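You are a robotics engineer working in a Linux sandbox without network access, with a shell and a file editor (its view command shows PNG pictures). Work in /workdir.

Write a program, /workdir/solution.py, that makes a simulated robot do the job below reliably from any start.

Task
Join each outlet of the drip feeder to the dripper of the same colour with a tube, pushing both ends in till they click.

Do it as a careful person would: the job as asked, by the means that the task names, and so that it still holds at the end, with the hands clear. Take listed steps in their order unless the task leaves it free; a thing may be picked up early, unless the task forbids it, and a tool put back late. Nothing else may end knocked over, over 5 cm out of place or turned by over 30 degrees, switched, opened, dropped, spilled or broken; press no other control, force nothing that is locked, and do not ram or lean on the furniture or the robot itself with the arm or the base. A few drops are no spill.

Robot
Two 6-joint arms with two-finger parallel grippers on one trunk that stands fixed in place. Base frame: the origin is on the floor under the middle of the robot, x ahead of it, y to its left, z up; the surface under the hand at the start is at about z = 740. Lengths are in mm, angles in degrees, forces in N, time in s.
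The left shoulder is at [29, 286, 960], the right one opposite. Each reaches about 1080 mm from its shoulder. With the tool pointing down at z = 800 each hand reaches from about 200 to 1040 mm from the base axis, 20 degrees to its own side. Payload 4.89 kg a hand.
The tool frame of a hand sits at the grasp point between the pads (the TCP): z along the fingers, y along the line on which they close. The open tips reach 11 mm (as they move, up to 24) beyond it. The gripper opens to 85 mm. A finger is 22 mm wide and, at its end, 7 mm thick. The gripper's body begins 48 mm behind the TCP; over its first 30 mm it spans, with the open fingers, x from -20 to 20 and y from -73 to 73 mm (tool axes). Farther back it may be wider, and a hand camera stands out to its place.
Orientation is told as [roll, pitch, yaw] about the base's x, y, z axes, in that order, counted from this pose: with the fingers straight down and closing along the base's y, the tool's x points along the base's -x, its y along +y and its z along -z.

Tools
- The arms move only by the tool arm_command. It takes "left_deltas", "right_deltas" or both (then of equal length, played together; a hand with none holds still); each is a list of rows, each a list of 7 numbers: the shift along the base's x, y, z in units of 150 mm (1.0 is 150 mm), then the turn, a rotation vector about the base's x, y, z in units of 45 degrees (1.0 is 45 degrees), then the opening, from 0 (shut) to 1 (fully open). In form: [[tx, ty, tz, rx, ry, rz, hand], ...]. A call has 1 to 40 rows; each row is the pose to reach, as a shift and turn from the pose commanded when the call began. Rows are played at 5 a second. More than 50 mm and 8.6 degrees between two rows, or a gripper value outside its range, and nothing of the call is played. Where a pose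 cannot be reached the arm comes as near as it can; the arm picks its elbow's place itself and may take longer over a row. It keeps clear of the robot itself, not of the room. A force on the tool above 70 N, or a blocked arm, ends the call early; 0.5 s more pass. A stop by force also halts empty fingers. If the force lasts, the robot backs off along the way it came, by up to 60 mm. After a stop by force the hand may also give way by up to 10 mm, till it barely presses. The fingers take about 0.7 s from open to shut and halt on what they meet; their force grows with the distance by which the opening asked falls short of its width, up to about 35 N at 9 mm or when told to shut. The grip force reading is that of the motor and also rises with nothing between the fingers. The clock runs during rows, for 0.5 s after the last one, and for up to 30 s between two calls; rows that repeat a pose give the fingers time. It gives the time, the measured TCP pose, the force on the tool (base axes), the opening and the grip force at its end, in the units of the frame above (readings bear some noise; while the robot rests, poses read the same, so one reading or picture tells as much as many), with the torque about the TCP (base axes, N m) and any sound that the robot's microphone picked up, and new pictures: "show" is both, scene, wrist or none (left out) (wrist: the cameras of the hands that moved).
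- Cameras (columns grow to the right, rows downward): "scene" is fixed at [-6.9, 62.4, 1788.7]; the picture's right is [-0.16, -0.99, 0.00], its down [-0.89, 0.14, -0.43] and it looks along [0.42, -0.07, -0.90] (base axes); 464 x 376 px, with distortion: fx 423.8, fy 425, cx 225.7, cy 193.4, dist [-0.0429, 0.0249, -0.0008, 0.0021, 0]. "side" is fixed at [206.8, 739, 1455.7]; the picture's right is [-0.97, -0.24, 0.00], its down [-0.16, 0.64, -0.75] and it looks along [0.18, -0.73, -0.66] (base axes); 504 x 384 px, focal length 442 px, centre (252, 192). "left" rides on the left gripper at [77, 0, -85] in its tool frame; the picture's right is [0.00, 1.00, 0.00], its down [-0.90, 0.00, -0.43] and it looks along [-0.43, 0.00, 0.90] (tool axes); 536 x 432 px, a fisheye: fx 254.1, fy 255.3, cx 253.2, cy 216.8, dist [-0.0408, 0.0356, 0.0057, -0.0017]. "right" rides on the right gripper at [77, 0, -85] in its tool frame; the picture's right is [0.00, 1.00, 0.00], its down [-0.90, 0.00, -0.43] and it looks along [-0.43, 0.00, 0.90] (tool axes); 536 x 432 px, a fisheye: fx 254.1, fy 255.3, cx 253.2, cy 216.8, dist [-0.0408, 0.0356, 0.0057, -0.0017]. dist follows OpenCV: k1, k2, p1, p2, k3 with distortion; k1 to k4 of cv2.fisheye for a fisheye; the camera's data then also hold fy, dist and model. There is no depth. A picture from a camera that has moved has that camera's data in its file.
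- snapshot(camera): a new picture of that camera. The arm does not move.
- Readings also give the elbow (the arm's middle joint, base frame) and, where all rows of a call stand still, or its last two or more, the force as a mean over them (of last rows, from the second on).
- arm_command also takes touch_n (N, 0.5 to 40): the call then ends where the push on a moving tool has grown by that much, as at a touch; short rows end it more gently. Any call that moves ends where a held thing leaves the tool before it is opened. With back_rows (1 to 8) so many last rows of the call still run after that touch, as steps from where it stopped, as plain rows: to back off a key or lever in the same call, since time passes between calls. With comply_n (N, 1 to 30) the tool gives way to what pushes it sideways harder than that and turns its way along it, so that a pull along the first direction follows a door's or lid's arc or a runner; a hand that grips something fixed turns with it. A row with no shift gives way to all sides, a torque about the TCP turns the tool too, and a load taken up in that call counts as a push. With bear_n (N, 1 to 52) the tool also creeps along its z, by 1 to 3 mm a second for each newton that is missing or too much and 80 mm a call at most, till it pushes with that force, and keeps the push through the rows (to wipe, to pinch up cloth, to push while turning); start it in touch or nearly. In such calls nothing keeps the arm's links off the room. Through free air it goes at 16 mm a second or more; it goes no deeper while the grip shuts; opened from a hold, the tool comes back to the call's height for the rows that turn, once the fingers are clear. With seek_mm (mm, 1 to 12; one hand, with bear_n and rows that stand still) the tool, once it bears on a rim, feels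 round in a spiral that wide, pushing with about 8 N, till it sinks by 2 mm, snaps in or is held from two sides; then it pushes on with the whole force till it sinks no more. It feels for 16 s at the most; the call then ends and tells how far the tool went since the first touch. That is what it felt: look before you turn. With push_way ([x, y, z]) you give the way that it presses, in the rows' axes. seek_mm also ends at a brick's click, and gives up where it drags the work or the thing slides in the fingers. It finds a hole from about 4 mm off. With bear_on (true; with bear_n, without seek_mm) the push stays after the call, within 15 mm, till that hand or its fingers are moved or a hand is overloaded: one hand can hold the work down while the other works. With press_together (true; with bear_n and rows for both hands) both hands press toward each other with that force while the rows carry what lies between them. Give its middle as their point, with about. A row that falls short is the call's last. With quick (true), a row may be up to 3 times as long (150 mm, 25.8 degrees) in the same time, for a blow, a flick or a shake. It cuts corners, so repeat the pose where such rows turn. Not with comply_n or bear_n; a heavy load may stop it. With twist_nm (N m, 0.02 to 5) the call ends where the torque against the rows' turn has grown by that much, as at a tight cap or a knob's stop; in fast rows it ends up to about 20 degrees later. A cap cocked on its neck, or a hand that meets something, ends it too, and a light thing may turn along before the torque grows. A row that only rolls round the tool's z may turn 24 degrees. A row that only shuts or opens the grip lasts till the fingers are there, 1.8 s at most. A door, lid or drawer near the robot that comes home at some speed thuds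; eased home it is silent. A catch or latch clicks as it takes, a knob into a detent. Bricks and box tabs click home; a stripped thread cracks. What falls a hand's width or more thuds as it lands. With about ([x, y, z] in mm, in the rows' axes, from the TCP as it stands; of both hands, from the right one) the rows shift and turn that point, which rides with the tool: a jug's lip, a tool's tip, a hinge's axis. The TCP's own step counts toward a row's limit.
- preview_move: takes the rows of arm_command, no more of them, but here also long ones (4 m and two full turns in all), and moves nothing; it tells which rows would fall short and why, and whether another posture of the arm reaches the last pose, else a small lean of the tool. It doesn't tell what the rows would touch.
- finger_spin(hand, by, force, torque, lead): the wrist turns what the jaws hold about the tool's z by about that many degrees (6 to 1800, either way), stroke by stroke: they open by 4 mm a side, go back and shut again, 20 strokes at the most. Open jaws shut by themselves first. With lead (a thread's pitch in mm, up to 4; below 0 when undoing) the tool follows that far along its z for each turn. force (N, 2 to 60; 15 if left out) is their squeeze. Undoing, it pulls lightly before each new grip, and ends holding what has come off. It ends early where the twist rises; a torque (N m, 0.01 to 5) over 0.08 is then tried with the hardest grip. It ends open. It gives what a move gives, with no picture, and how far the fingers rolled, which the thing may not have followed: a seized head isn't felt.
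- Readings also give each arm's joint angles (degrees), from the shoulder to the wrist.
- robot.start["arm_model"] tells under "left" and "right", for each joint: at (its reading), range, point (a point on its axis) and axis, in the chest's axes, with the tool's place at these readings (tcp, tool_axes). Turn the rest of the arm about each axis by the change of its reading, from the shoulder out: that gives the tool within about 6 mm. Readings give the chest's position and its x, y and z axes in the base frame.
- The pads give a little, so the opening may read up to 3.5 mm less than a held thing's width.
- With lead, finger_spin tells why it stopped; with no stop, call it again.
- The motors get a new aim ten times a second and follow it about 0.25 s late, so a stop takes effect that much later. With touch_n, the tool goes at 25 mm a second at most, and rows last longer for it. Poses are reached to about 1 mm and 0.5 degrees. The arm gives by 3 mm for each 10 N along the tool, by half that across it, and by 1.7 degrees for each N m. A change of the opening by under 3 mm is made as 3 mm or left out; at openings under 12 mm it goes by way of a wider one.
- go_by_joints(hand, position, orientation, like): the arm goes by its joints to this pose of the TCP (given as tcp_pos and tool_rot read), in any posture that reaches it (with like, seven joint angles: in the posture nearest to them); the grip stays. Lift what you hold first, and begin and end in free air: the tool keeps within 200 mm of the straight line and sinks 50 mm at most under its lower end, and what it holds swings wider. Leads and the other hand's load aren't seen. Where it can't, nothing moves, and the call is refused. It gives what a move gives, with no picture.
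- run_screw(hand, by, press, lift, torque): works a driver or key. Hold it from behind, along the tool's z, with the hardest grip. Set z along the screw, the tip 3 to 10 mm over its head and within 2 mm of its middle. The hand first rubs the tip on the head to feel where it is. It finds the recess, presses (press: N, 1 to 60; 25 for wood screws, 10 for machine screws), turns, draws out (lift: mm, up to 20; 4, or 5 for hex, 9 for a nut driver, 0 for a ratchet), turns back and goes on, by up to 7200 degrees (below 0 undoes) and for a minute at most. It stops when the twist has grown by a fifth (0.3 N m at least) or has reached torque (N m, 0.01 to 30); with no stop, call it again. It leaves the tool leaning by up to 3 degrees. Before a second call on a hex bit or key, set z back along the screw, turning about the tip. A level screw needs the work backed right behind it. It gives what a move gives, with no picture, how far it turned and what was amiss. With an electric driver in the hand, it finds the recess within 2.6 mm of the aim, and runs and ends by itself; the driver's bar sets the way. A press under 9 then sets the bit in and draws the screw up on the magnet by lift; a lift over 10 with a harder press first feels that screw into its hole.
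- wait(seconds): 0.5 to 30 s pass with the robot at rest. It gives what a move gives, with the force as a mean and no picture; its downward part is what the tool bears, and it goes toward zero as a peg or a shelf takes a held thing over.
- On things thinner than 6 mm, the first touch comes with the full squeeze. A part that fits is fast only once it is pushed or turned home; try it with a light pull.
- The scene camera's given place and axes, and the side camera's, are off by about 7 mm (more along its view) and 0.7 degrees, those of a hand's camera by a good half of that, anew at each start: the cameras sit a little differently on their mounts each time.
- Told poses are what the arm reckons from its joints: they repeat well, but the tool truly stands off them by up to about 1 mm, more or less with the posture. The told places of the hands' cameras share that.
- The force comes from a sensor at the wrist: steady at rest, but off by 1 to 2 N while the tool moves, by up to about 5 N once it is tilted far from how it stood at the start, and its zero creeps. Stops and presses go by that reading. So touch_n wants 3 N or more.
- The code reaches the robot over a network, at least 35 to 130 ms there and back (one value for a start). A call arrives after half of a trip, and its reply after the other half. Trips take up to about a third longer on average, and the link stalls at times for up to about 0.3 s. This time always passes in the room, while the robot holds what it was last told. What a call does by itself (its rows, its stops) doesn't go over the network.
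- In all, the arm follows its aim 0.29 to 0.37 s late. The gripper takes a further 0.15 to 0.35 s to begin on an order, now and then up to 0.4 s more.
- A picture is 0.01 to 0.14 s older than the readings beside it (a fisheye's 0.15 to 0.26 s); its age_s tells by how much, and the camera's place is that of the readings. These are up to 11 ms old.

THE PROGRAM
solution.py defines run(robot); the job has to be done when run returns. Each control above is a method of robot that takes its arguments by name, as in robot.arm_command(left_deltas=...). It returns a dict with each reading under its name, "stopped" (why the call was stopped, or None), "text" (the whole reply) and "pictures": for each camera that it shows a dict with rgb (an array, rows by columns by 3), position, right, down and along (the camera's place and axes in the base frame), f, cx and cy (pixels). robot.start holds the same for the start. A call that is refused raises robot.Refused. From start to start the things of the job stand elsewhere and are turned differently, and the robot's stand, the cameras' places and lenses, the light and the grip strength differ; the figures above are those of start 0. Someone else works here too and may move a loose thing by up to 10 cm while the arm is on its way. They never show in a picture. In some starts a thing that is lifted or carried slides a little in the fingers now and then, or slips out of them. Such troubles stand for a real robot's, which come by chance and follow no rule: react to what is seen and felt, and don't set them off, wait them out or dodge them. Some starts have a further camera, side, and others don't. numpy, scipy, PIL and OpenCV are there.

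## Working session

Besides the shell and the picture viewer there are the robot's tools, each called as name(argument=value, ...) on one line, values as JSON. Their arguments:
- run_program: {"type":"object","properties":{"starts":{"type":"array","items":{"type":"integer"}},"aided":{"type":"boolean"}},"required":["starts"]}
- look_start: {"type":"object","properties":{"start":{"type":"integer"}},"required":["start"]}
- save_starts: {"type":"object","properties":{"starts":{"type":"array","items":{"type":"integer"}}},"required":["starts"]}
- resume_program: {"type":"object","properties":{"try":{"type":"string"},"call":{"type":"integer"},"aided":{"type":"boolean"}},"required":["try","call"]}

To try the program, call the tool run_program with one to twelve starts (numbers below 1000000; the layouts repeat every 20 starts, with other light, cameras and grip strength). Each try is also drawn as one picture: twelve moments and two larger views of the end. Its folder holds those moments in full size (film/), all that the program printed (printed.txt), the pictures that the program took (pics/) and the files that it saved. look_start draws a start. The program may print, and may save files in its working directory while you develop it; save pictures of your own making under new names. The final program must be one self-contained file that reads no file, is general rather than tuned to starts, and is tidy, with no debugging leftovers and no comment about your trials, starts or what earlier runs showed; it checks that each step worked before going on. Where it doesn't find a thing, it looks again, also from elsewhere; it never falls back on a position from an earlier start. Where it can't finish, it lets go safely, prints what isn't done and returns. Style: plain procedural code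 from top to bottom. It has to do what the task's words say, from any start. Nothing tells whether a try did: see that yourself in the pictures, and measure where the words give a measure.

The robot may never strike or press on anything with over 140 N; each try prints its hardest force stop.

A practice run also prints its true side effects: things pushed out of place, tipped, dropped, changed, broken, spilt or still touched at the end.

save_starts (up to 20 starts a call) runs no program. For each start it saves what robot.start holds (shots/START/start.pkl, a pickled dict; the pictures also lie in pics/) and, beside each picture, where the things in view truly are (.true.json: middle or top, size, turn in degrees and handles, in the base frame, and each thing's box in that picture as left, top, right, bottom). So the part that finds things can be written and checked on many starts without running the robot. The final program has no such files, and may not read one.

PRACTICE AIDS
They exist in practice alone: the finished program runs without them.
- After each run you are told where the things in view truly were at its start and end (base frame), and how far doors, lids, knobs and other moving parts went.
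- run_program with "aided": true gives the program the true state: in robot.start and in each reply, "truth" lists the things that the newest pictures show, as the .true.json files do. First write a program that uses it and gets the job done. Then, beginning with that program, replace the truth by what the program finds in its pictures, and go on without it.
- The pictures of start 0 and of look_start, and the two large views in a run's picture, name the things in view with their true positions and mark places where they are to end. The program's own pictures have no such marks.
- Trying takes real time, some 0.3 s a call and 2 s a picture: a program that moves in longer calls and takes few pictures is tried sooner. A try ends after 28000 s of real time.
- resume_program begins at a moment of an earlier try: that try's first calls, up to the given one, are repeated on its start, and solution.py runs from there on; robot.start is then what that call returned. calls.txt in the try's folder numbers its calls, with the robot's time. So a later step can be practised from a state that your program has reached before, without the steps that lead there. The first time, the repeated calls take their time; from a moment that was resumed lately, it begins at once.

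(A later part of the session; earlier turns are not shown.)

```bash
cd /workdir && cat src/a_core.py src/d_motion.py
```

```text
"""Join each outlet of the drip feeder to the dripper of the same colour with a tube.

Lengths are in mm and angles in degrees. A pose is (x, y, z, yaw, tilt, roll): the fingers
point `tilt` ahead of straight down, toward `yaw`. A frame is (x, y, z, yaw). The feeder's frame
has its origin at the foot of the front face, x into the feeder and y to the left.
"""
from itertools import islice, product
from types import SimpleNamespace

import cv2
import numpy as np
from numpy.lib.stride_tricks import sliding_window_view
from scipy.optimize import least_squares, linear_sum_assignment
from scipy.spatial.transform import Rotation

X, Y, Z = np.eye(3)
HANDS = ("left", "right")
SIDE = {"left": 1, "right": -1}
OTHER = {"left": "right", "right": "left"}

TABLE = 745.0
FEEDER_SIZE = np.array([100.0, 250.0, 120.0])
OUTLETS = np.array([[0.0, y, 42.0] for y in range(-100, 101, 40)])
OUTLET_RADII = (4.0, 15.0)
DRIPPER_RADII = (4.0, 11.0)
DRIPPER_HEIGHT = 81.3
# A plug is measured from its shoulder: the barb lies ahead of it, the grip and collar behind.
BARB, GRIP, COLLAR = 12.0, 22.0, 6.0
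GRIP_RADIUS, COLLAR_RADIUS = 6.5, 3.75


# ---------------------------------------------------------------- geometry

def turn(axis, degrees):
    return cv2.Rodrigues(np.radians(degrees) * np.asarray(axis, float))[0]


def rotation_vector(matrix):
    return Rotation.from_matrix(matrix).as_rotvec()


def unit(v):
    return v / (np.linalg.norm(v, axis=-1, keepdims=True) + 1e-12)


def distance(a, b):
    return np.linalg.norm(np.asarray(a) - np.asarray(b), axis=-1)


def wrapped(degrees):
    return (degrees + 180) % 360 - 180


def heading(yaw, pitch=0.0):
    return turn(Z, yaw) @ turn(Y, -pitch) @ X


def to_base(frame, points):
    return np.asarray(points, float) @ turn(Z, frame[3]).T + frame[:3]


def to_frame(frame, points):
    return (np.asarray(points, float) - frame[:3]) @ turn(Z, frame[3])


def tool_axes(pose):
    return turn(Z, pose[3]) @ turn(X, pose[5]) @ turn(Y, 180 - pose[4])


def pose_with(tool_point, place, angles):
    """The pose with these angles that brings a point of the tool to this place."""
    pose = np.r_[place, angles].astype(float)
    pose[:3] -= tool_axes(pose) @ tool_point
    return pose


def shifted(pose, shift):
    return pose + np.r_[shift, 0, 0, 0]


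def grid(*ranges):
    return np.stack(np.meshgrid(*ranges, indexing="ij"), -1)


# ---------------------------------------------------------------- cameras

def make_view(picture, hand, offset, gains):
    """A hand camera's picture, white-balanced and with its mounting offset taken out."""
    axes = np.array([picture["right"], picture["down"], picture["along"]], float)
    view = SimpleNamespace(hand=hand, lens=picture, told=(np.array(picture["position"], float), axes))
    view.rgb = (picture["rgb"] * gains).astype(np.float32)
    return mounted(view, offset)


def mounted(view, offset):
    place, axes = view.told
    view.place = place + offset[:3] @ axes
    view.axes = turn(offset[3:], 1.0).T @ axes
    return view


def lens_curve(lens, angle):
    return angle * np.polyval([*lens["dist"][3::-1], 1.0], angle * angle)


def project(view, points):
    lens = view.lens
    q = (np.asarray(points, float) - view.place) @ view.axes.T
    off_axis = np.hypot(q[..., 0], q[..., 1]) + 1e-9
    scale = lens_curve(lens, np.arctan2(off_axis, q[..., 2])) / off_axis
    return q[..., :2] * scale[..., None] * [lens["f"], lens["fy"]] + [lens["cx"], lens["cy"]]


def rays(view, pixels):
    lens = view.lens
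    xy = (np.asarray(pixels, float) - [lens["cx"], lens["cy"]]) / [lens["f"], lens["fy"]]
    table = np.linspace(0, 1.5, 300)
    angle = np.interp(np.linalg.norm(xy, axis=-1), lens_curve(lens, table), table)[..., None]
    return np.concatenate([unit(xy) * np.sin(angle), np.cos(angle)], -1) @ view.axes


def in_sight(view, points):
    """Which points show in the part of the picture that the hand's own fingers leave free."""
    q = unit((np.asarray(points, float) - view.place) @ view.axes.T)
    pixels = project(view, points)
    inside = np.all((pixels > 2) & (pixels < np.array(view.rgb.shape[1::-1]) - 3), -1)
    return inside & (q[..., 2] > 0.55) & (q[..., 1] < 0.06 + 0.8 * q[..., 0] ** 2)


def sample(view, image, points):
    """What an image of this view holds at a grid of points in space."""
    pixels = project(view, points).astype(np.float32)
    return cv2.remap(image, pixels, None, cv2.INTER_LINEAR)


# ---------------------------------------------------------------- the arms and the room they need

JOINTS = [0, 1, 3, 4, 5, 6]
WIDE, OPEN, SHUT = 0.36, 0.25, 0.0


def arm_at(job, hand, angles):
    """The tool's place and axes, and a point and the axis of each joint, at these joint angles."""
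    model = job.model[hand]
    spin, shift, points, axes = np.eye(3), job.chest, [], []
    for joint, angle in zip(JOINTS, angles):
        point, axis = np.array(model["point"][joint]), unit(np.array(model["axis"][joint]))
        points.append(spin @ point + shift)
        axes.append(spin @ axis)
        spin = spin @ turn(axis, angle - model["at"][joint])
        shift = points[-1] - spin @ point
    return spin @ model["tcp"] + shift, spin @ np.transpose(model["tool_axes"]), np.array(points), np.array(axes)


def joints_for(job, hand, pose, angles):
    """The joint angles near these that reach a pose, or None where it is out of reach."""
    goal = tool_axes(pose)
    limits = np.array(job.model[hand]["range"])[JOINTS]
    for _ in range(25):
        place, spin, points, axes = arm_at(job, hand, angles)
        error = np.r_[(pose[:3] - place) / 300, cv2.Rodrigues(goal @ spin.T)[0].ravel()]
        if np.linalg.norm(error) < 3e-3:
            within = np.all((angles > limits[:, 0] + 2) & (angles < limits[:, 1] - 2))
            folded = 158 - 0.4 * max(0, 88 - angles[4])  # past this the wrist meets the upper arm
            return angles if within and 14 < angles[2] < folded else None
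        slopes = np.vstack([np.cross(axes, place - points).T / 300, axes.T])
        change = slopes.T @ np.linalg.solve(slopes @ slopes.T + 1e-4 * np.eye(6), error)
        angles = angles + np.degrees(change * min(1, 0.3 / np.abs(change).max()))
    return None


def balls_along(corners, radius, count):
    """Balls (x, y, z, radius) strung along a line through these corners."""
    line = np.vstack([np.linspace(a, b, count) for a, b in zip(corners, corners[1:])])
    return np.c_[line, np.full(len(line), radius)]


def hand_balls():
    """The hand, opened for a plug, in tool axes."""
    edge = np.array([[11, 17.5, 24], [11, 17.5, 12], [11, 23, 6], [11, 23, -13], [15, 42, -20], [19, 65, -70], [19, 40, -92]])
    parts = [balls_along(edge * [x, y, 1], 0, 5) for x in (-1, 0, 1) for y in (-1, 1)]
    parts += [balls_along([[-11, -17, 24], [-11, 17, 24], [11, 17, 24], [11, -17, 24], [-11, -17, 24]], 0, 5),
              balls_along([[0, 0, -30], [0, 0, -80]], 19, 5),
              balls_along([[0, 0, -118], [0, 0, -242]], 42, 6),
              balls_along([[30, 0, -105], [80, 0, -98]], 22, 3),
              balls_along([[-40, -10, -112], [-40, -10, -92], [-40, 10, -92], [-40, 10, -112]], 16, 2)]
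    return np.vstack(parts)


HAND_BALLS = hand_balls()
BULK = HAND_BALLS[:, 3] > 0


def link_balls(job, hand, angles):
    points = arm_at(job, hand, angles)[2]
    return np.vstack([balls_along([points[2], points[2] + 1.2 * (points[1] - points[0])], 62, 3),
                      balls_along([points[2], points[3]], 48, 9),
                      balls_along([points[3] + 20 * unit(points[3] - points[4]), points[4], points[5]], 46, 4)])


def balls_at(pose):
    return np.c_[HAND_BALLS[:, :3] @ tool_axes(pose).T + pose[:3], HAND_BALLS[:, 3]]


def gap_to_boxes(balls, boxes):
    """The least gap between balls and boxes, each given as (frame, low corner, high corner)."""
    gap = np.inf
    for frame, low, high in boxes:
        points = to_frame(frame, balls[:, :3])
        beyond = np.maximum(low - points, points - high)
        gap = min(gap, (np.linalg.norm(np.maximum(beyond, 0), axis=1) + np.minimum(beyond.max(1), 0) - balls[:, 3]).min())
    return gap


def planter_frame(job, hand):
    inner, middle, outer = job.drippers[:3] if hand == "left" else job.drippers[3:]
    across = (outer - inner) * SIDE[hand]
    return np.r_[middle[:2], job.feeder[2], np.degrees(np.arctan2(-across[0], across[1]))]


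def fixture_boxes(job):
    """The feeder with its cap, and each planter with its plants and drippers."""
    boxes = [(job.feeder, [0, -125, 0], [100, 125, 120]), (job.feeder, [38, -107, 0], [82, -63, 136])]
    for hand in HANDS:
        frame = planter_frame(job, hand)
        boxes += [(frame, [-27, -124, 0], [77, 124, 56]), (frame, [24, -105, 0], [68, 105, 76]),
                  (frame, [-11, -91, 0], [11, 91, 66])]
    return boxes


def room_for(job, hand, stops, boxes=()):
    """How much room the arm has to spare on a way through these poses; below 0 it must not go."""
    angles, other = job.joints[hand], OTHER[hand]
    others = np.vstack([link_balls(job, other, job.joints[other]), balls_at(job.pose[other])[BULK]])
    fixtures = fixture_boxes(job) + list(boxes)
    bounds = [(job.room, [-330, -2000, -500], [2000, 2000, 0]), (np.zeros(4), [-2000, -2000, 0], [2000, job.wall, 2000])]
    room = np.inf
    for pose in steps(job.pose[hand], stops, 60, 12):
        angles = joints_for(job, hand, pose, angles)
        if angles is None:
            return -100.0
        tool, links = balls_at(pose), link_balls(job, hand, angles)
        bulk = np.vstack([links, tool[BULK]])
        between = distance(bulk[:, None, :3], others[:, :3]) - bulk[:, 3:] - others[:, 3]
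        room = min(room, gap_to_boxes(tool, fixtures), gap_to_boxes(bulk, bounds),
                   gap_to_boxes(links, fixtures) - 10, between.min() - 20)
    return room


# ---------------------------------------------------------------- moving

def take_in(job, reply):
    job.reply = reply
    job.clicked |= any(sound in str(reply.get("heard")) for sound in ("snap", "click"))
    job.popped |= "pop" in str(reply.get("heard"))
    if reply.get("heard") and DEV.job: note("  heard", reply["heard"])
    for hand in HANDS:
        spin = Rotation.from_euler("xyz", reply[hand + "_tool_rot"], degrees=True)
        yaw, roll, pitch = spin.as_euler("ZXY", degrees=True)
        before = job.pose[hand][3] if hand in job.pose else 0.0
        job.pose[hand] = np.r_[reply[hand + "_tcp_pos"], before + wrapped(yaw - before), -pitch, roll]
        job.joints[hand] = np.array(reply[hand + "_joint angles"])[JOINTS]
    return reply


def steps(start, stops, stride, swing=7.0):
    poses = []
    for stop in stops:
        count = max(distance(start[:3], stop[:3]) / stride, distance(start[3:], stop[3:]) / swing)
        poses += list(np.linspace(start, stop, int(count) + 2)[1:])
        start = stop
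    return poses


def row_to(job, hand, pose):
    spin = np.degrees(rotation_vector(tool_axes(pose) @ tool_axes(job.pose[hand]).T))
    return [float(value) for value in (*(pose[:3] - job.aim[hand]) / 150, *spin / 45, job.grip[hand])]


def move(job, ways, stride=45):
    """Take each hand through its list of poses; raise RuntimeError where one does not get there."""
    poses = {hand: steps(job.pose[hand], stops, stride) for hand, stops in ways.items()}
    count = max(map(len, poses.values()))
    for part in np.array_split(np.arange(count), -(-count // 24)):
        goals = {hand: [way[min(k, len(way) - 1)] for k in part] for hand, way in poses.items()}
        rows = {hand + "_deltas": [row_to(job, hand, goal) for goal in goals[hand]] for hand in ways}
        reply = take_in(job, job.robot.arm_command(**rows))
        job.aim.update({hand: job.pose[hand][:3] for hand in ways})
        if reply["stopped"]:
            raise RuntimeError(f"a move was stopped: {reply['stopped']}")
        if any(distance(job.pose[hand][:3], goals[hand][-1][:3]) > 15 for hand in ways):
            note("short", reply["text"])
            raise RuntimeError("an arm fell short of its goal")


def press_to(job, hand, place, stride=4.0, touch_n=None):
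    """Shift the place that a hand aims at, whether or not it is free to follow; tells if it was stopped."""
    shift = place - job.aim[hand]
    shifts = np.linspace(0, shift / 150, int(np.linalg.norm(shift) / stride) + 2)[1:]
    rows = {hand + "_deltas": [[*row, 0, 0, 0, job.grip[hand]] for row in shifts.tolist()]}
    reply = take_in(job, job.robot.arm_command(**rows, **({"touch_n": touch_n} if touch_n else {})))
    job.aim[hand] = job.pose[hand][:3] if reply["stopped"] else place
    if reply["stopped"] and not touch_n:
        raise RuntimeError(f"a push was stopped: {reply['stopped']}")
    return bool(reply["stopped"])


def force_on(job, hand):
    return np.array(job.reply[hand + "_force"])


def set_grip(job, hand, opening):
    """Ease off any push, then open or shut the fingers."""
    if distance(job.aim[hand], job.pose[hand][:3]) > 2.5:
        press_to(job, hand, job.pose[hand][:3])
    job.grip[hand] = opening
    move(job, {hand: [job.pose[hand]]})


def look(job, hand):
    """A picture from a hand's camera, taken once the arm has come to rest."""
    take_in(job, job.robot.wait(seconds=0.5))
    return make_view(job.robot.snapshot(camera=hand)["pictures"][hand], hand, job.offsets[hand], job.gains[hand])


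def in_frame(frame, pose):
    """A pose given in a frame, as a pose in the base frame."""
    return np.r_[to_base(frame, pose[:3]), frame[3] + pose[3], pose[4:]]


def new_job(robot):
    """All that the program knows. Sockets 0 to 5 are the outlets, 6 to 11 the drippers."""
    start = robot.start
    job = SimpleNamespace(robot=robot, model=start["arm_model"], chest=np.array(start["chest position"]),
                          pose={}, joints={}, grip=dict.fromkeys(HANDS, OPEN), clicked=False, popped=False,
                          offsets={hand: np.zeros(6) for hand in HANDS}, room=None, outlet_for=None, located=False,
                          filled=set(), mat=SimpleNamespace(tubes=[]), carrier=None, dragged=False)
    take_in(job, start)
    job.aim = {hand: job.pose[hand][:3] for hand in HANDS}
    table = grid(np.arange(300, 700, 8.0), np.arange(-400, 400, 8.0), [TABLE])[:, :, 0]
    job.gains = {hand: white_gains(make_view(start["pictures"][hand], hand, np.zeros(6), 1), table) for hand in HANDS}
    return job
```

```bash
cd /workdir && sed -n 1,290p src/f_job.py
```

```text
# ---------------------------------------------------------------- which plugs belong together

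def seated_plugs(job):
    places = socket_places(job.feeder, job.drippers)
    ways = {socket: (job.feeder[3], 0) if socket < 6 else (0, -90) for socket in job.filled}
    return [np.r_[places[socket] - 2 * heading(*way), way] for socket, way in ways.items()]


def recheck_sockets(job):
    """After a pop, count a socket as empty again if no plug shows in it."""
    move(job, {hand: [rest_pose(job, hand) + [-40, -SIDE[hand] * 70, 0, 0, 12, 0]] for hand in HANDS})
    views = [look(job, hand) for hand in HANDS]
    for socket, plug in zip(list(job.filled), seated_plugs(job)):
        body = np.array([[plug_point(plug, -back) for back in range(4, 21, 2)]])
        shown = [sample(view, plug_share(view), body).mean() for view in views if in_sight(view, body).all()]
        note("  seated", socket, np.array(shown) * 10)
        if max(shown, default=1) < 0.1:
            job.filled.remove(socket)
    job.popped = False


def same_plug(a, b):
    return distance(a[:3], b[:3]) < 8 and abs(wrapped(a[3] - b[3])) < 25


def sort_plugs(job, views):
    """What lies on the mat: unused tubes, as pairs of plugs, and plugs left over."""
    points = job.room[:3] + grid(np.arange(-300, 140, 1.5), np.arange(-540, 540, 1.5), [GRIP_RADIUS])[:, :, 0]
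    green, black = mat_maps(views, points, seated_plugs(job))
    plugs = [plug for plug in spot_plugs(green, black, points)
             if gap_to_boxes(np.r_[plug_point(plug, -GRIP / 2), 0][None], fixture_boxes(job)) > 0]
    fits = np.reshape([follow_tube(black, points, plug, plugs) for plug in plugs], (len(plugs), len(plugs)))
    for a, b in job.mat.tubes:
        fits += 0.8 * np.outer([same_plug(a, plug) for plug in plugs], [same_plug(b, plug) for plug in plugs])
    both = (fits + fits.T) / 2 - 9 * np.eye(len(plugs))
    mat = SimpleNamespace(views=views, points=points, black=black, plugs=plugs, tubes=[], sure=1.0)
    singles = set(range(len(plugs)))
    while len(singles) > 1:
        a, b = np.unravel_index(both.argmax(), both.shape)
        mat.tubes.append((plugs[a], plugs[b]))
        mat.sure = min(mat.sure, both.max())
        both[[a, b]] = both[:, [a, b]] = -9
        singles -= {a, b}
    mat.singles = [plugs[k] for k in singles]
    mat.sure -= abs(12 - len(job.filled) - len(plugs))
    show_map(job, green, mat)
    return mat


def look_over(job):
    """Find what lies on the mat, looking from elsewhere too if a plug is missing or a tube is unclear."""
    go_rest(job, *HANDS)
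    mats = []
    for x, y, tilt in ((0, 0, 0), (-40, -70, 12), (70, -60, -18), (0, 70, 5)):
        if mats:
            move(job, {hand: [rest_pose(job, hand) + [x, SIDE[hand] * y, 0, 0, tilt, 0]] for hand in HANDS})
        mats.append(sort_plugs(job, [look(job, hand) for hand in HANDS]))
        note("over", len(mats[-1].tubes), "tubes sure %.2f" % mats[-1].sure, [local(job, plug) for plug in mats[-1].singles])
        if mats[-1].sure > 0.75:
            break
    scene(job)
    job.mat = max(mats, key=lambda mat: mat.sure)
    go_rest(job, *HANDS)


# ---------------------------------------------------------------- picking up a plug

FINGER_HEEL, FINGER_TOE = np.array([[11.0, 0, 24], [-11.0, 0, 24]])


def shoulder_in_hand(lean):
    """Where a plug's shoulder sits in the tool when it is taken off the mat with this lean."""
    return FINGER_HEEL + heading(180, lean) * (GRIP * np.cos(np.radians(lean)) + 3.3) + heading(180, lean - 90) * 5.7


def plug_box(plug, back, radius):
    if abs(plug[4]) > 60:
        return np.r_[plug[:3], 0], [-radius, -radius, 0], [radius, radius, back]
    return plug[:4], [-back, -radius, -radius], [0, radius, radius]


def plug_boxes(job, but=None):
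    """Boxes round the plugs; a loose one may be brushed."""
    return ([plug_box(plug, 45, GRIP_RADIUS) for plug in seated_plugs(job)]
            + [plug_box(plug, GRIP, 2.5) for plug in job.mat.plugs if plug is not but])


def grasp_pose(job, plug, lean, roll, yaw):
    pose = pose_with(shoulder_in_hand(lean), plug[:3], [yaw + wrapped(plug[3] - yaw), lean + plug[4], roll])
    return shifted(pose, Z * max(0, job.room[2] + 0.8 - balls_at(pose)[~BULK, 2].min()))


def way_down(job, hand, pose):
    """Down in front of a grasp and in toward the feeder, which sweeps hanging tubes aside."""
    sweep = np.clip(to_frame(job.room, pose[:3])[0] + 200, 0, 60)
    outside = shifted(pose, -sweep * heading(job.room[3]))
    return [risen(job, job.pose[hand]), shifted(outside, 190 * Z), shifted(outside, 85 * Z),
            shifted(outside, 22 * Z), shifted(pose, 22 * Z), pose]


def hands_for(job, place):
    """Both hands, the nearer one first."""
    return HANDS if to_frame(job.room, place[:3])[1] > -50 else HANDS[::-1]


def make_way(job, hand, place):
    """Have this hand at rest, and the other one aside if the work is on its half of the mat."""
    other = OTHER[hand]
    aside = (SIDE[hand] * to_frame(job.room, place)[1] < -70) * np.array([70, SIDE[other] * 170, 130])
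    poses = {hand: rest_pose(job, hand), other: shifted(rest_pose(job, other), aside)}
    if any(distance(job.pose[one], poses[one]) > 5 for one in HANDS):
        move(job, {one: [poses[one]] for one in HANDS})


def plan_grasp(job, hand, plug, leans):
    """The first lean, roll and yaw with which there is room to take a plug off the mat."""
    if to_frame(job.room, plug_point(plug, -GRIP / 2))[0] < -218:
        return None
    make_way(job, hand, plug[:3])
    boxes = plug_boxes(job, plug)
    for roll, lean in product((0, 5, -5, 10, -10, 16, -16), leans):
        if gap_to_boxes(balls_at(grasp_pose(job, plug, lean, roll, 0)), fixture_boxes(job) + boxes) > 2.5:
            for yaw in sorted(wrapped(plug[3]) + np.array([-360, 0, 360]), key=abs)[:2]:
                if room_for(job, hand, way_down(job, hand, grasp_pose(job, plug, lean, roll, yaw)), boxes) > 2:
                    return lean, roll, yaw
    return None


def find_again(job, plug, view):
    """Place a plug in space from a near view and the view in which it was spotted."""
    middle = plug_point(plug, -GRIP / 2)
    first = min(job.mat.views, key=lambda one: distance(one.place, middle) + 1000 * ~in_sight(one, middle))
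    shifts = np.arange(0, 120, 3)[:, None] * unit(first.place - middle)
    body = [plug_point(plug, -back) for back in range(3, 20, 4)]
    shares = sample(view, plug_share(view), shifts[:, None] + body).mean(1)
    plug = plug + np.r_[shifts[(shares > 0.6 * shares.max()).argmax()], 0, 0]
    for _ in range(2):
        plug, match = fit_plug([first, view], plug, [6, 6, 6, 15, 15])
    note("  fit", local(job, plug), "match %.2f" % match)
    if match < 0.45:
        raise RuntimeError("a plug was no longer where it had been seen")
    return plug


def holds_plug(job, hand):
    return 10.5 < job.reply[hand + "_width"] < 15


def pick(job, hand, plug, stance):
    """Take a plug by its grip and lift it; job.held is the plug in tool axes."""
    note("pick", local(job, plug), hand, *stance)
    job.mat.plugs = [other for other in job.mat.plugs if other is not plug]
    job.grip[hand] = OPEN
    move(job, {hand: way_down(job, hand, grasp_pose(job, plug, *stance))[:3]})
    far = look(job, hand)
    guess = find_again(job, plug, far)
    move(job, {hand: way_down(job, hand, grasp_pose(job, guess, *stance))[3:5]}, 20)
    views = [far, look(job, hand)]
    plug, match = fit_plug(views, guess, [6, 6, 6, 15, 15])
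    note("  near", local(job, plug), "match %.2f" % match)
    if match < 0.7:
        views = views[1:]
        plug, match = fit_plug(views, plug, [6, 6, 0.3, 15, 1])
        note("  near only", local(job, plug), "match %.2f" % match)
    if match < 0.55:
        raise RuntimeError("a plug was not between the fingers")
    if abs(plug[4]) < 11 and plug[2] < job.room[2] + GRIP_RADIUS + 4:
        plug, match = fit_plug(views, np.r_[plug[:4], 0], [6, 6, 1, 15, 0.02])
        note("  near flat", local(job, plug), "match %.2f" % match)
    pose = grasp_pose(job, plug, *stance)
    move(job, {hand: [shifted(pose, 16 * Z), pose]}, 9)
    note("  down", job.pose[hand] - pose, force_on(job, hand))
    set_grip(job, hand, SHUT)
    shoulder = (plug[:3] - job.pose[hand][:3]) @ tool_axes(job.pose[hand])
    job.held = np.r_[shoulder * [1, 0, 1], 180, job.pose[hand][4] - plug[4]]
    note("  grip", job.reply[hand + "_width"], "held", job.held, "y %.1f" % shoulder[1])
    if not holds_plug(job, hand):
        raise RuntimeError("the fingers missed a plug")
    job.carrier, job.trail = hand, [shifted(pose, 3 * Z)]
    carry(job, [shifted(pose, 25 * Z)])


def carry(job, stops):
    job.trail += steps(job.pose[job.carrier], stops, 30)
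    move(job, {job.carrier: stops}, 30)
    if not holds_plug(job, job.carrier):
        raise RuntimeError("a plug slipped out")


def see_held(job, view):
    """Follow the held plug where it has slid in the fingers; gives how far it shows to their left."""
    pose = job.pose[job.carrier]
    in_tool = turn(Z, 180) @ turn(Y, -job.held[4])
    axes, shoulder = tool_axes(pose) @ in_tool, pose[:3] + tool_axes(pose) @ job.held[:3]
    own = SimpleNamespace(lens=view.lens, rgb=view.rgb, place=(view.place - shoulder) @ axes, axes=view.axes @ axes)
    upright = pose[4] < job.held[4] - 45
    plug, match = fit_plug([own], np.zeros(5), [0.02, 3, 3, 0.05, 3], held_share if upright else plug_share)
    note("  in hand", plug, "tip %.1f match %.2f" % (plug_point(plug, BARB)[2], match))
    if match < 0.55 or abs(plug[4]) > 17:
        raise RuntimeError("a plug sat badly in the fingers")
    plug -= upright * np.array([0, 0, 1.2, 0, 3.5])
    if abs(plug_point(plug, BARB)[2]) > 3.5:
        job.held = job.held + np.r_[plug[2] * in_tool[:, 2], 0, plug[4]]
    return -plug[1]


def holding(job, place, yaw, pitch, along=BARB):
    """The pose that brings the held plug's tip, or another point along it, to a place."""
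    return pose_with(plug_point(job.held, along), place, [yaw, job.held[4] + pitch, 0])


def backed_off(pose):
    return shifted(pose, -35 * tool_axes(pose)[:, 2])


def let_go(job, hand):
    job.carrier = None
    set_grip(job, hand, OPEN)
    move(job, {hand: [backed_off(job.pose[hand])]}, 20)


def drag(job, frames, plug=None):
    """Take a tube or a plug from above at the first of these frames, and lay it down at the last."""
    middle = (frames[0] + frames[-1]) / 2
    for hand, yaw in product(hands_for(job, middle), sorted(wrapped(middle[3] + np.array([0, 180])), key=abs)):
        start, *stops = (np.r_[frame + [0, 0, 24, yaw - middle[3]], 0, 0] for frame in frames)
        make_way(job, hand, min(start, *stops, key=lambda pose: SIDE[hand] * pose[1])[:3])
        if room_for(job, hand, way_down(job, hand, start) + stops + [risen(job, stops[-1])], plug_boxes(job, plug)) > -0.5:
            break
    else:
        raise RuntimeError("there was no room to drag a tube")
    note("drag", hand, to_frame(job.room, start[:3]), to_frame(job.room, stops[-1][:3]), "yaw %.0f to %.0f" % (start[3], stops[-1][3]))
    job.grip[hand] = WIDE
    move(job, {hand: way_down(job, hand, start)[:-1]})
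    move(job, {hand: [start]}, 9)
    set_grip(job, hand, SHUT)
    note("  grip", job.reply[hand + "_width"], force_on(job, hand))
    if job.reply[hand + "_width"] < 1.2:
        raise RuntimeError("the fingers missed a tube")
    move(job, {hand: stops}, 30)
    let_go(job, hand)


def drag_plug(job, plug, stations):
    """Bring a plug through these frames, given in the feeder's; where there is no room to take it, by its tube."""
    path = next(islice(tube_paths(job.mat.black, job.mat.points, plug), 24, None))[0][0]
    boxes = fixture_boxes(job) + plug_boxes(job, plug)
    for x, y, angle in [(*plug_point(plug, -GRIP / 2)[:2], path[0, 2]), *path[3::2]]:
        spot = np.array([x, y, job.room[2], np.degrees(angle)])
        if to_frame(job.room, spot[:3])[0] > -225 and gap_to_boxes(balls_at(np.r_[spot + [0, 0, 24, 0], 0, 0]), boxes) > 7:
            break
    else:
        raise RuntimeError("there was no room to take a tube")
    offset, yaw, frames = to_frame(plug[:4], spot[:3]) * [1, 1, 0], plug[3], [spot, spot + [0, 0, 25, 0]]
    for station in stations:
        station = in_frame(job.feeder, np.array(station, float))
        yaw += wrapped(station[3] - yaw)
        frames.append(np.r_[to_base(station, offset), spot[3] + yaw - plug[3]])
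    drag(job, frames, plug)


def lay_out(job, plug, number, side):
    """Carry the free end of an outlet's tube round in front of the others, and lay it down pointing to one side."""
    x, y, _ = to_frame(job.feeder, plug[:3])
    first, last = (plug[3] - job.feeder[3]) % 360, 180 - 80 * side
    far = np.clip(OUTLETS[number][1] + 340 * side, -400, 400)
    drag_plug(job, plug, [(np.clip(x, -200, -180), y, 80, first), (-200, (y + far) / 2, 190, (first + last) / 2),
                          (-155, far - 35 * side, 170, last), (-92, far, 60, last), (-92, far, 2, last)])


def haul_in(job, number):
    """Lift the tube that runs from an outlet over the mat's edge, and lay it along the mat to the right."""
    ys, slants, ticks = np.arange(-450, 450, 1.5), np.arange(-60, 61, 7.5), np.arange(-35, 10, 3.0)
    middles = to_base(job.room, grid([-225], ys, [0])[0, :, 0])
    lines = ticks[:, None] * np.array([heading(job.room[3] + 180 + slant) for slant in slants])[:, None]
    cells = ((middles[:, None] + lines.reshape(-1, 3) - job.mat.points[0, 0])[..., 1::-1] / 1.5).astype(np.float32)
    darkness = np.minimum(cv2.remap(job.mat.black, cells, None, cv2.INTER_LINEAR) / 0.6, 1)
    darkness = darkness.reshape(len(ys), len(slants), -1).mean(-1)
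    place, slant = np.unravel_index(darkness.argmax(), darkness.shape)
    note("overhang", ys[place], slants[slant], "dark %.2f" % darkness.max())
    if darkness.max() < 0.6:
        raise RuntimeError("the free end of a tube was not seen")
    anchor = to_base(job.feeder, OUTLETS[number] - (GRIP + COLLAR) * X)
    slack, yaw = 0.93 * distance(middles[place], anchor), job.room[3] + 180
    start = np.r_[middles[place], yaw + slants[slant]]
    high, wide = (to_base(np.r_[anchor, job.room[3]], slack * unit(np.array(way))) for way in ([-3, -2, 10], [-5, -8, 4]))
    down = to_base(np.r_[anchor[:2], job.room[2:]], [-90, -np.sqrt(slack ** 2 - 80 ** 2), 2])
    drag(job, [start, start + [0, 0, 40, 0], np.r_[high, yaw + 60], np.r_[wide, yaw + 90], np.r_[down, yaw + 85]])
```

```bash
cd /workdir && sed -n 290,552p src/f_job.py; cat src/z_dev.py
```

```text
# ---------------------------------------------------------------- pushing a plug home

STANDOFF = 6
ON_RIM, ASKEW = 2.0, 4.5  # a barb stops before these depths when it misses the hole or enters it askew
PROBES = 2.5 * np.array([(0, 0), (1, 0), (-1, 0), (0, 1), (0, -1), (2, 0), (-2, 0),
                         (1, 1), (1, -1), (-1, 1), (-1, -1), (3, 0), (-3, 0)])


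def feel_in(job, start, way, ways_across):
    """Push the held plug on from a pose till it clicks, misses, jams or slides; gives how deep it got."""
    hand = job.carrier
    carry(job, [start])
    free, grip = force_on(job, hand), job.reply[hand + "_gripper_force"]
    for stride in (9, 2, 3, 3, 3, 2, 2, 2):
        felt = ways_across @ (force_on(job, hand) - free)
        press_to(job, hand, job.aim[hand] + stride * way + 0.25 * felt @ ways_across, 3)
        depth, load = (job.pose[hand] - start)[:3] @ way - STANDOFF, (free - force_on(job, hand)) @ way
        note("  push 0 0 depth %.1f load %.1f" % (depth, load), ways_across @ (force_on(job, hand) - free), job.clicked)
        if job.clicked or load > (7 if depth < ON_RIM else 13 if depth < ASKEW else 0.65 * grip if depth < 10.5 else 15):
            break
    return depth


def regrip(job, pose):
    set_grip(job, job.carrier, OPEN)
    move(job, {job.carrier: [pose]}, 10)
    set_grip(job, job.carrier, SHUT)


def push_from_behind(job, socket, yaw, pitch):
    """Drive a half-seated plug home with the fingers shut behind its grip, rocking it if it sits askew."""
    hand, way, up = job.carrier, heading(yaw, pitch), heading(yaw, pitch + 90)
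    here = job.pose[hand]
    tip = here[:3] + tool_axes(here) @ plug_point(job.held, BARB)
    behind = tip + ((socket - tip) @ way - GRIP - COLLAR) * way - 3 * up
    for extra in (0, 3):
        regrip(job, pose_with(FINGER_TOE, behind - extra * way, here[3:]))
        note("  behind", job.reply[hand + "_width"], force_on(job, hand))
        if not holds_plug(job, hand):
            break
    start, free = job.pose[hand][:3], force_on(job, hand)
    for rock in (0, 0, 0, 0, 2, 2, 2, -4, -2, -2, -2, -2, -2):
        felt = force_on(job, hand) - free
        if job.clicked or (job.pose[hand][:3] - start) @ way > 10:
            break
        if felt @ up * np.sign(rock) > -6:
            press_to(job, hand, job.aim[hand] + rock * up + min(3.5, (27 + felt @ way) / 3) * way, 3)
            note("  push 9", rock, "depth %.1f load %.1f" % ((job.pose[hand][:3] - start) @ way, (free - force_on(job, hand)) @ way), (force_on(job, hand) - free) @ np.c_[up], job.clicked)


def push_home(job, socket, yaw, pitch):
    """Push the held plug into a socket till it clicks, feeling round for the hole and the angle if need be."""
    way, ways_across = heading(yaw, pitch), np.array([heading(yaw, pitch + 90), heading(yaw + 90)])
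    job.clicked, depth = False, 0
    for probe, lean in product(PROBES, (0, -8, 8)):
        if lean and depth < ON_RIM:
            continue
        note("  probe", probe, lean)
        start = holding(job, socket - STANDOFF * way + probe @ ways_across, yaw, pitch + lean)
        depth = feel_in(job, start, way, ways_across)
        if depth > ASKEW and not job.clicked:
            push_from_behind(job, socket, yaw, pitch)
        if job.clicked:
            return
        if depth > ASKEW:
            regrip(job, shifted(start, (STANDOFF + 7) * way))
        press_to(job, job.carrier, start[:3], 3)
        if depth > ASKEW:
            break
    raise RuntimeError("a plug did not go into its socket")


def aim_at_socket(job, place, yaw, along, radii):
    """Where a socket shows beside the held plug."""
    view, aside = look(job, job.carrier), heading(yaw + 90)
    drift = see_held(job, view)
    seen, clarity = find_socket(view, place, aside, along, radii, 9)
    note("  socket", (seen - place) @ turn(Z, yaw), "clarity %.2f drift %.1f" % (clarity, drift))
    if clarity < 0.04 or distance(seen, place) > 7:
        job.located = False
        raise RuntimeError("a socket was not where it had been seen")
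    return seen - drift * aside


def hold_feeder(job, hand, y):
    """Press down on the feeder's top, as nearly in line with an outlet as there is room for."""
    s = SIDE[hand]
    for aside, x, tilt, roll in ((20, 75, -15, 15), (40, 75, -15, 20), (60, 70, -10, 25),
                                 (90, 65, 0, 30), (120, 55, 5, 35), (160, 50, 10, 40)):
        place = np.array([x, np.clip(y + s * aside, -42, 105), FEEDER_SIZE[2] + 5])
        pose = in_frame(job.feeder, pose_with(24 * Z, place, [0, tilt, -s * roll]))
        way = [shifted(pose, 80 * Z), shifted(pose, 10 * Z)]
        if room_for(job, hand, way) > 3 and joints_for(job, hand, shifted(pose, -12 * Z), job.joints[hand]) is not None:
            break
    else:
        raise RuntimeError("there was no room to hold the feeder")
    job.grip[hand] = SHUT
    move(job, {hand: way})
    free, axis = force_on(job, hand), tool_axes(pose)[:, 2]
    press_to(job, hand, pose[:3] - 12 * Z, touch_n=6)
    for _ in range(4):
        missing = 45 - (force_on(job, hand) - free)[2]
        if missing < 7:
            note("  hold", force_on(job, hand) - free, place, tilt, roll)
            return
        press_to(job, hand, job.aim[hand] - 0.18 * missing * (axis * axis[2] + Z), 6)
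    raise RuntimeError("the feeder's top was not felt")


def plug_into_outlet(job, number):
    """Bring the held plug down in front of an outlet, over any tubes there, and push it home.

    From far to the left it goes high, so that the tube has no slack to shove its other end with.
    """
    hand, yaw, pose = job.carrier, job.feeder[3], job.pose[job.carrier]
    outlet = to_base(job.feeder, OUTLETS[number])
    frame = np.r_[outlet, yaw]
    x, y, _ = to_frame(frame, pose[:3])
    ahead = holding(job, outlet - 15 * heading(yaw), yaw, 0)
    for height, back in product((50, 90, 130), (55, 90)):
        way = [np.r_[pose[:2], outlet[2] + height + 18, pose[3:]]]
        if y > 170:
            way += [holding(job, to_base(frame, [min(x, -110), y - 20, 150]), (yaw + 3 * pose[3]) / 4, 10),
                    holding(job, to_base(frame, [-75, y / 2, 210]), yaw, 20)]
        way += [holding(job, to_base(frame, [-back, 0, height]), 0.3 * yaw + 0.7 * way[-1][3], 0, -GRIP),
                shifted(ahead, (height - 10) * Z), ahead]
        if room_for(job, hand, way, plug_boxes(job)) > 2:
            break
    else:
        raise RuntimeError("there was no room to carry a plug to its outlet")
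    note("outlet", number, height, back)
    carry(job, way)
    outlet = aim_at_socket(job, outlet, yaw, Z, OUTLET_RADII)
    hold_feeder(job, OTHER[hand], OUTLETS[number][1])
    push_home(job, outlet, yaw, 0)
    job.filled.add(number)
    let_go(job, hand)
    press_to(job, OTHER[hand], job.aim[OTHER[hand]] + 60 * Z, 20)


TUBE_REACH = 375


def plug_into_dripper(job, number):
    """Carry the held plug round and over the other tubes as far as its own allows, and push it home from above."""
    hand, pose, dripper = job.carrier, job.pose[job.carrier], job.drippers[number]
    anchor = to_base(job.feeder, OUTLETS[job.outlet_for[number]] - 30 * X)
    rope = np.sqrt(max(TUBE_REACH ** 2 - distance(anchor[:2], dripper[:2]) ** 2, 0))
    height = np.clip(anchor[2] + rope - BARB - GRIP - COLLAR - dripper[2], 35, 110)
    crowded = any(6 + other in job.filled for other in range(6) if other // 3 == number // 3)
    x, y, _ = to_frame(job.room, pose[:3] + tool_axes(pose) @ job.held[:3])
    lifted = to_base(job.room, [min(x, -190) if crowded else x, y, DRIPPER_HEIGHT + height - 20])
    wide, front = (dripper + height * Z - out * heading(job.room[3]) for out in (240 if crowded else 130, 110))
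    lifted, wide, front = (anchor + (place - anchor) * min(1, (TUBE_REACH - 30) / distance(place, anchor))
                           for place in (lifted, wide, front))
    boxes, plans = plug_boxes(job), []
    for yaw in np.arange(-60, 61, 7.5):
        end = holding(job, dripper - 10 * Z, yaw, -90)
        if gap_to_boxes(balls_at(end), fixture_boxes(job) + boxes) > 3:
            way = [holding(job, lifted, pose[3], -25, 0), holding(job, wide, (pose[3] + yaw) / 2, -50),
                   holding(job, front, yaw, -70), holding(job, dripper + height * Z, yaw, -90),
                   holding(job, dripper + 35 * Z, yaw, -90)]
            room = room_for(job, hand, way + [end, backed_off(end), risen(job, backed_off(end))], boxes)
            plans.append((min(room, 8) - abs(yaw - 55 * SIDE[hand]) / 40, room, way, yaw))
    _, room, way, yaw = max(plans, key=lambda plan: plan[0], default=(0, 0, [], 0))
    note("dripper", number, "yaw", yaw, "room %.0f height %.0f" % (room, height))
    if room < 2:
        raise RuntimeError("there was no room to carry a plug to its dripper")
    carry(job, way)
    push_home(job, aim_at_socket(job, dripper, yaw, heading(yaw), DRIPPER_RADII), yaw, -90)
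    job.filled.add(6 + number)
    let_go(job, hand)


# ---------------------------------------------------------------- the job

def start_tube(job, number):
    """Plug a stray plug, or else the nearest unused tube, into an outlet.

    A folded tube springs open as it slides. One that has far to go along the mat's edge is first
    dragged by its outer plug, so that it opens away from the edge.
    """
    outlet, plugs = OUTLETS[number], job.mat.singles[:1]
    if not plugs and not job.mat.tubes:
        raise RuntimeError("no unused tube was seen")
    if not plugs:
        tube = min(job.mat.tubes, key=lambda tube: min(distance(to_frame(job.feeder, plug[:3]), outlet) for plug in tube))
        plugs = sorted(tube, key=lambda plug: -to_frame(job.feeder, plug[:3])[0])
        x, y, _ = to_frame(job.feeder, plugs[0][:3]) - outlet
        if not job.dragged and y < -190 - 1.35 * x:
            drag_plug(job, plugs[1], [(-165, outlet[1] + 15, lift, 90) for lift in (25, 2)])
            job.dragged = True
            return
    for plug in plugs:
        for hand in hands_for(job, plug):
            stance = plan_grasp(job, hand, plug, (15, 25, 8))
            if stance is not None:
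                pick(job, hand, plug, stance)
                plug_into_outlet(job, number)
                job.dragged = False
                return
    drag_plug(job, plugs[0], [(-130, outlet[1] + 20, lift, 90) for lift in (60, 2)])


def finish_tube(job, number):
    """Plug the free end of an outlet's tube into its dripper.

    It is first laid out anew if it cannot be taken, or if it points away from the dripper's side
    and the tube would twist into a loop.
    """
    outlet, hand = job.outlet_for[number], HANDS[number // 3]
    if not job.mat.singles:
        return haul_in(job, outlet)
    plug, stance = job.mat.singles[0], None
    if -45 < SIDE[hand] * wrapped(plug[3] - job.feeder[3]) < 150:
        stance = plan_grasp(job, hand, plug, (32, 36, 28))
    if stance is None:
        return lay_out(job, plug, outlet, SIDE[hand])
    pick(job, hand, plug, stance)
    plug_into_dripper(job, number)


def clear_hands(job):
    """Lay a held plug back where it was taken, open both hands and take them to rest."""
    for hand in sorted(HANDS, key=lambda hand: hand != job.carrier):
        set_grip(job, hand, job.grip[hand])
    if job.carrier:
        hand, job.carrier = job.carrier, None
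        go_rest(job, OTHER[hand])
        if holds_plug(job, hand):
            reached = distance(np.array(job.trail)[:, :3], job.pose[hand][:3]).argmin()
            move(job, {hand: job.trail[reached::-1]}, 35)
        let_go(job, hand)
    for hand in HANDS:
        set_grip(job, hand, OPEN)
    if job.room is not None:
        go_rest(job, *HANDS)


def empty_sockets(job):
    """The sockets still to fill, in an order in which each tube stays clear of the next ones."""
    sockets = [socket for number in (2, 0, 4, 3, 1, 5) for socket in (job.outlet_for[number], 6 + number)]
    return [socket for socket in sockets if socket not in job.filled]


def next_step(job):
    """Look at how things stand and take the next step; tells whether the job was already done."""
    if not job.located:
        survey(job)
        checkpoint(job)
    go_rest(job, *HANDS)
    if job.popped:
        recheck_sockets(job)
    look_over(job)
    sockets = empty_sockets(job)
    if sockets and sockets[0] < 6:
        start_tube(job, sockets[0])
    elif sockets:
        finish_tube(job, sockets[0] - 6)
    return not sockets


import pickle, time, traceback
np.set_printoptions(suppress=True, precision=1, linewidth=200)
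DEV = SimpleNamespace(calls=0, job=None, maps=0)
def note(*a):
    print("%5.0f" % DEV.job.reply["t"], *[x.round(1) if isinstance(x, np.ndarray) else x for x in a])
def local(job, plug):
    return np.r_[to_frame(job.room, plug[:3]), plug[3] - job.room[3], plug[4]].round(1).tolist()
def truth_near(job, plug):
    th = DEV.truth
    if not th: return ""
    th = th["things"] if isinstance(th, dict) else th
    c = [t for t in th if t["name"] == "tube end"]
    if not c: return ""
    t = min(c, key=lambda t: distance(t["centre"], plug_point(plug, -9)))
    a = heading(*plug[3:]); s = heading(plug[3] + 90)
    d = (np.array(t["centre"]) - plug_point(plug, -9)) @ np.c_[a, s, np.cross(a, s)]
    if np.linalg.norm(d) > 20: return "(no truth)"
    return "TRUE %s tilt %s" % (d.round(1), t.get("tilt"))
def truth_held(job, hand):
    p = job.pose[hand]
    return truth_near(job, np.r_[p[:3] + tool_axes(p) @ job.held[:3], p[3], p[4] - job.held[4]])
def scene(job):
    job.robot.snapshot(camera='scene')
def show_map(job, g, mat):
    b, P = mat.black, mat.points
    im = np.dstack([255-b*300-g*200, 255-b*300, 255-b*300-g*255]).clip(0, 255).astype(np.uint8).copy()
    c = lambda p: tuple(int(a) for a in ((p[:2]-P[0, 0, :2])/1.5)[::-1])
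    for k, t in enumerate(mat.tubes):
        for p in t[:2]: cv2.arrowedLine(im, c(plug_point(p, -30)), c(plug_point(p, 12)), (255, 0, 0), 1); cv2.putText(im, str(k), c(plug_point(p, 16)), 0, .4, (255, 0, 0))
    for p in mat.singles: cv2.arrowedLine(im, c(plug_point(p, -30)), c(plug_point(p, 12)), (0, 0, 255), 2)
    cv2.imwrite("map_%04d.png" % job.reply["t"], im)
def dev_job(robot):
    if robot.start["t"] > 0.5: return restore(robot)
    DEV.job = new_job(Counted(robot))
    return DEV.job


class Counted:
    def __init__(s, robot): s.robot = robot; s.start = robot.start; s.Refused = robot.Refused
    def __getattr__(s, name):
        def call(**k):
            DEV.calls += 1
            r = getattr(s.robot, name)(**k)
            if r.get("truth"): DEV.truth = r["truth"]
            return r
        return call
DEV.truth = None
def checkpoint(job):
    d = {k: v for k, v in vars(job).items() if k != "robot"}
    d["mat"] = SimpleNamespace(tubes=job.mat.tubes)
    pickle.dump((DEV.calls, d), open("state_%03d.pkl" % DEV.calls, "wb"))
    note("checkpoint call", DEV.calls)
def restore(robot):
    import glob
    for path in sorted(glob.glob("/workdir/runs/*/state_*.pkl"), reverse=True):
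        calls, d = pickle.load(open(path, "rb"))
        r = d["reply"]
        if abs(r["t"] - robot.start["t"]) < 3 and all(distance(r[h + "_tcp_pos"], robot.start[h + "_tcp_pos"]) < 0.8 for h in HANDS):
            DEV.calls = calls
            job = DEV.job = SimpleNamespace(**{"located": True, "popped": False, **d}); job.robot = Counted(robot); job.mat.tubes = [t[:2] for t in job.mat.tubes]
            note("restored", path)
            return job
    raise SystemExit("no state")
```

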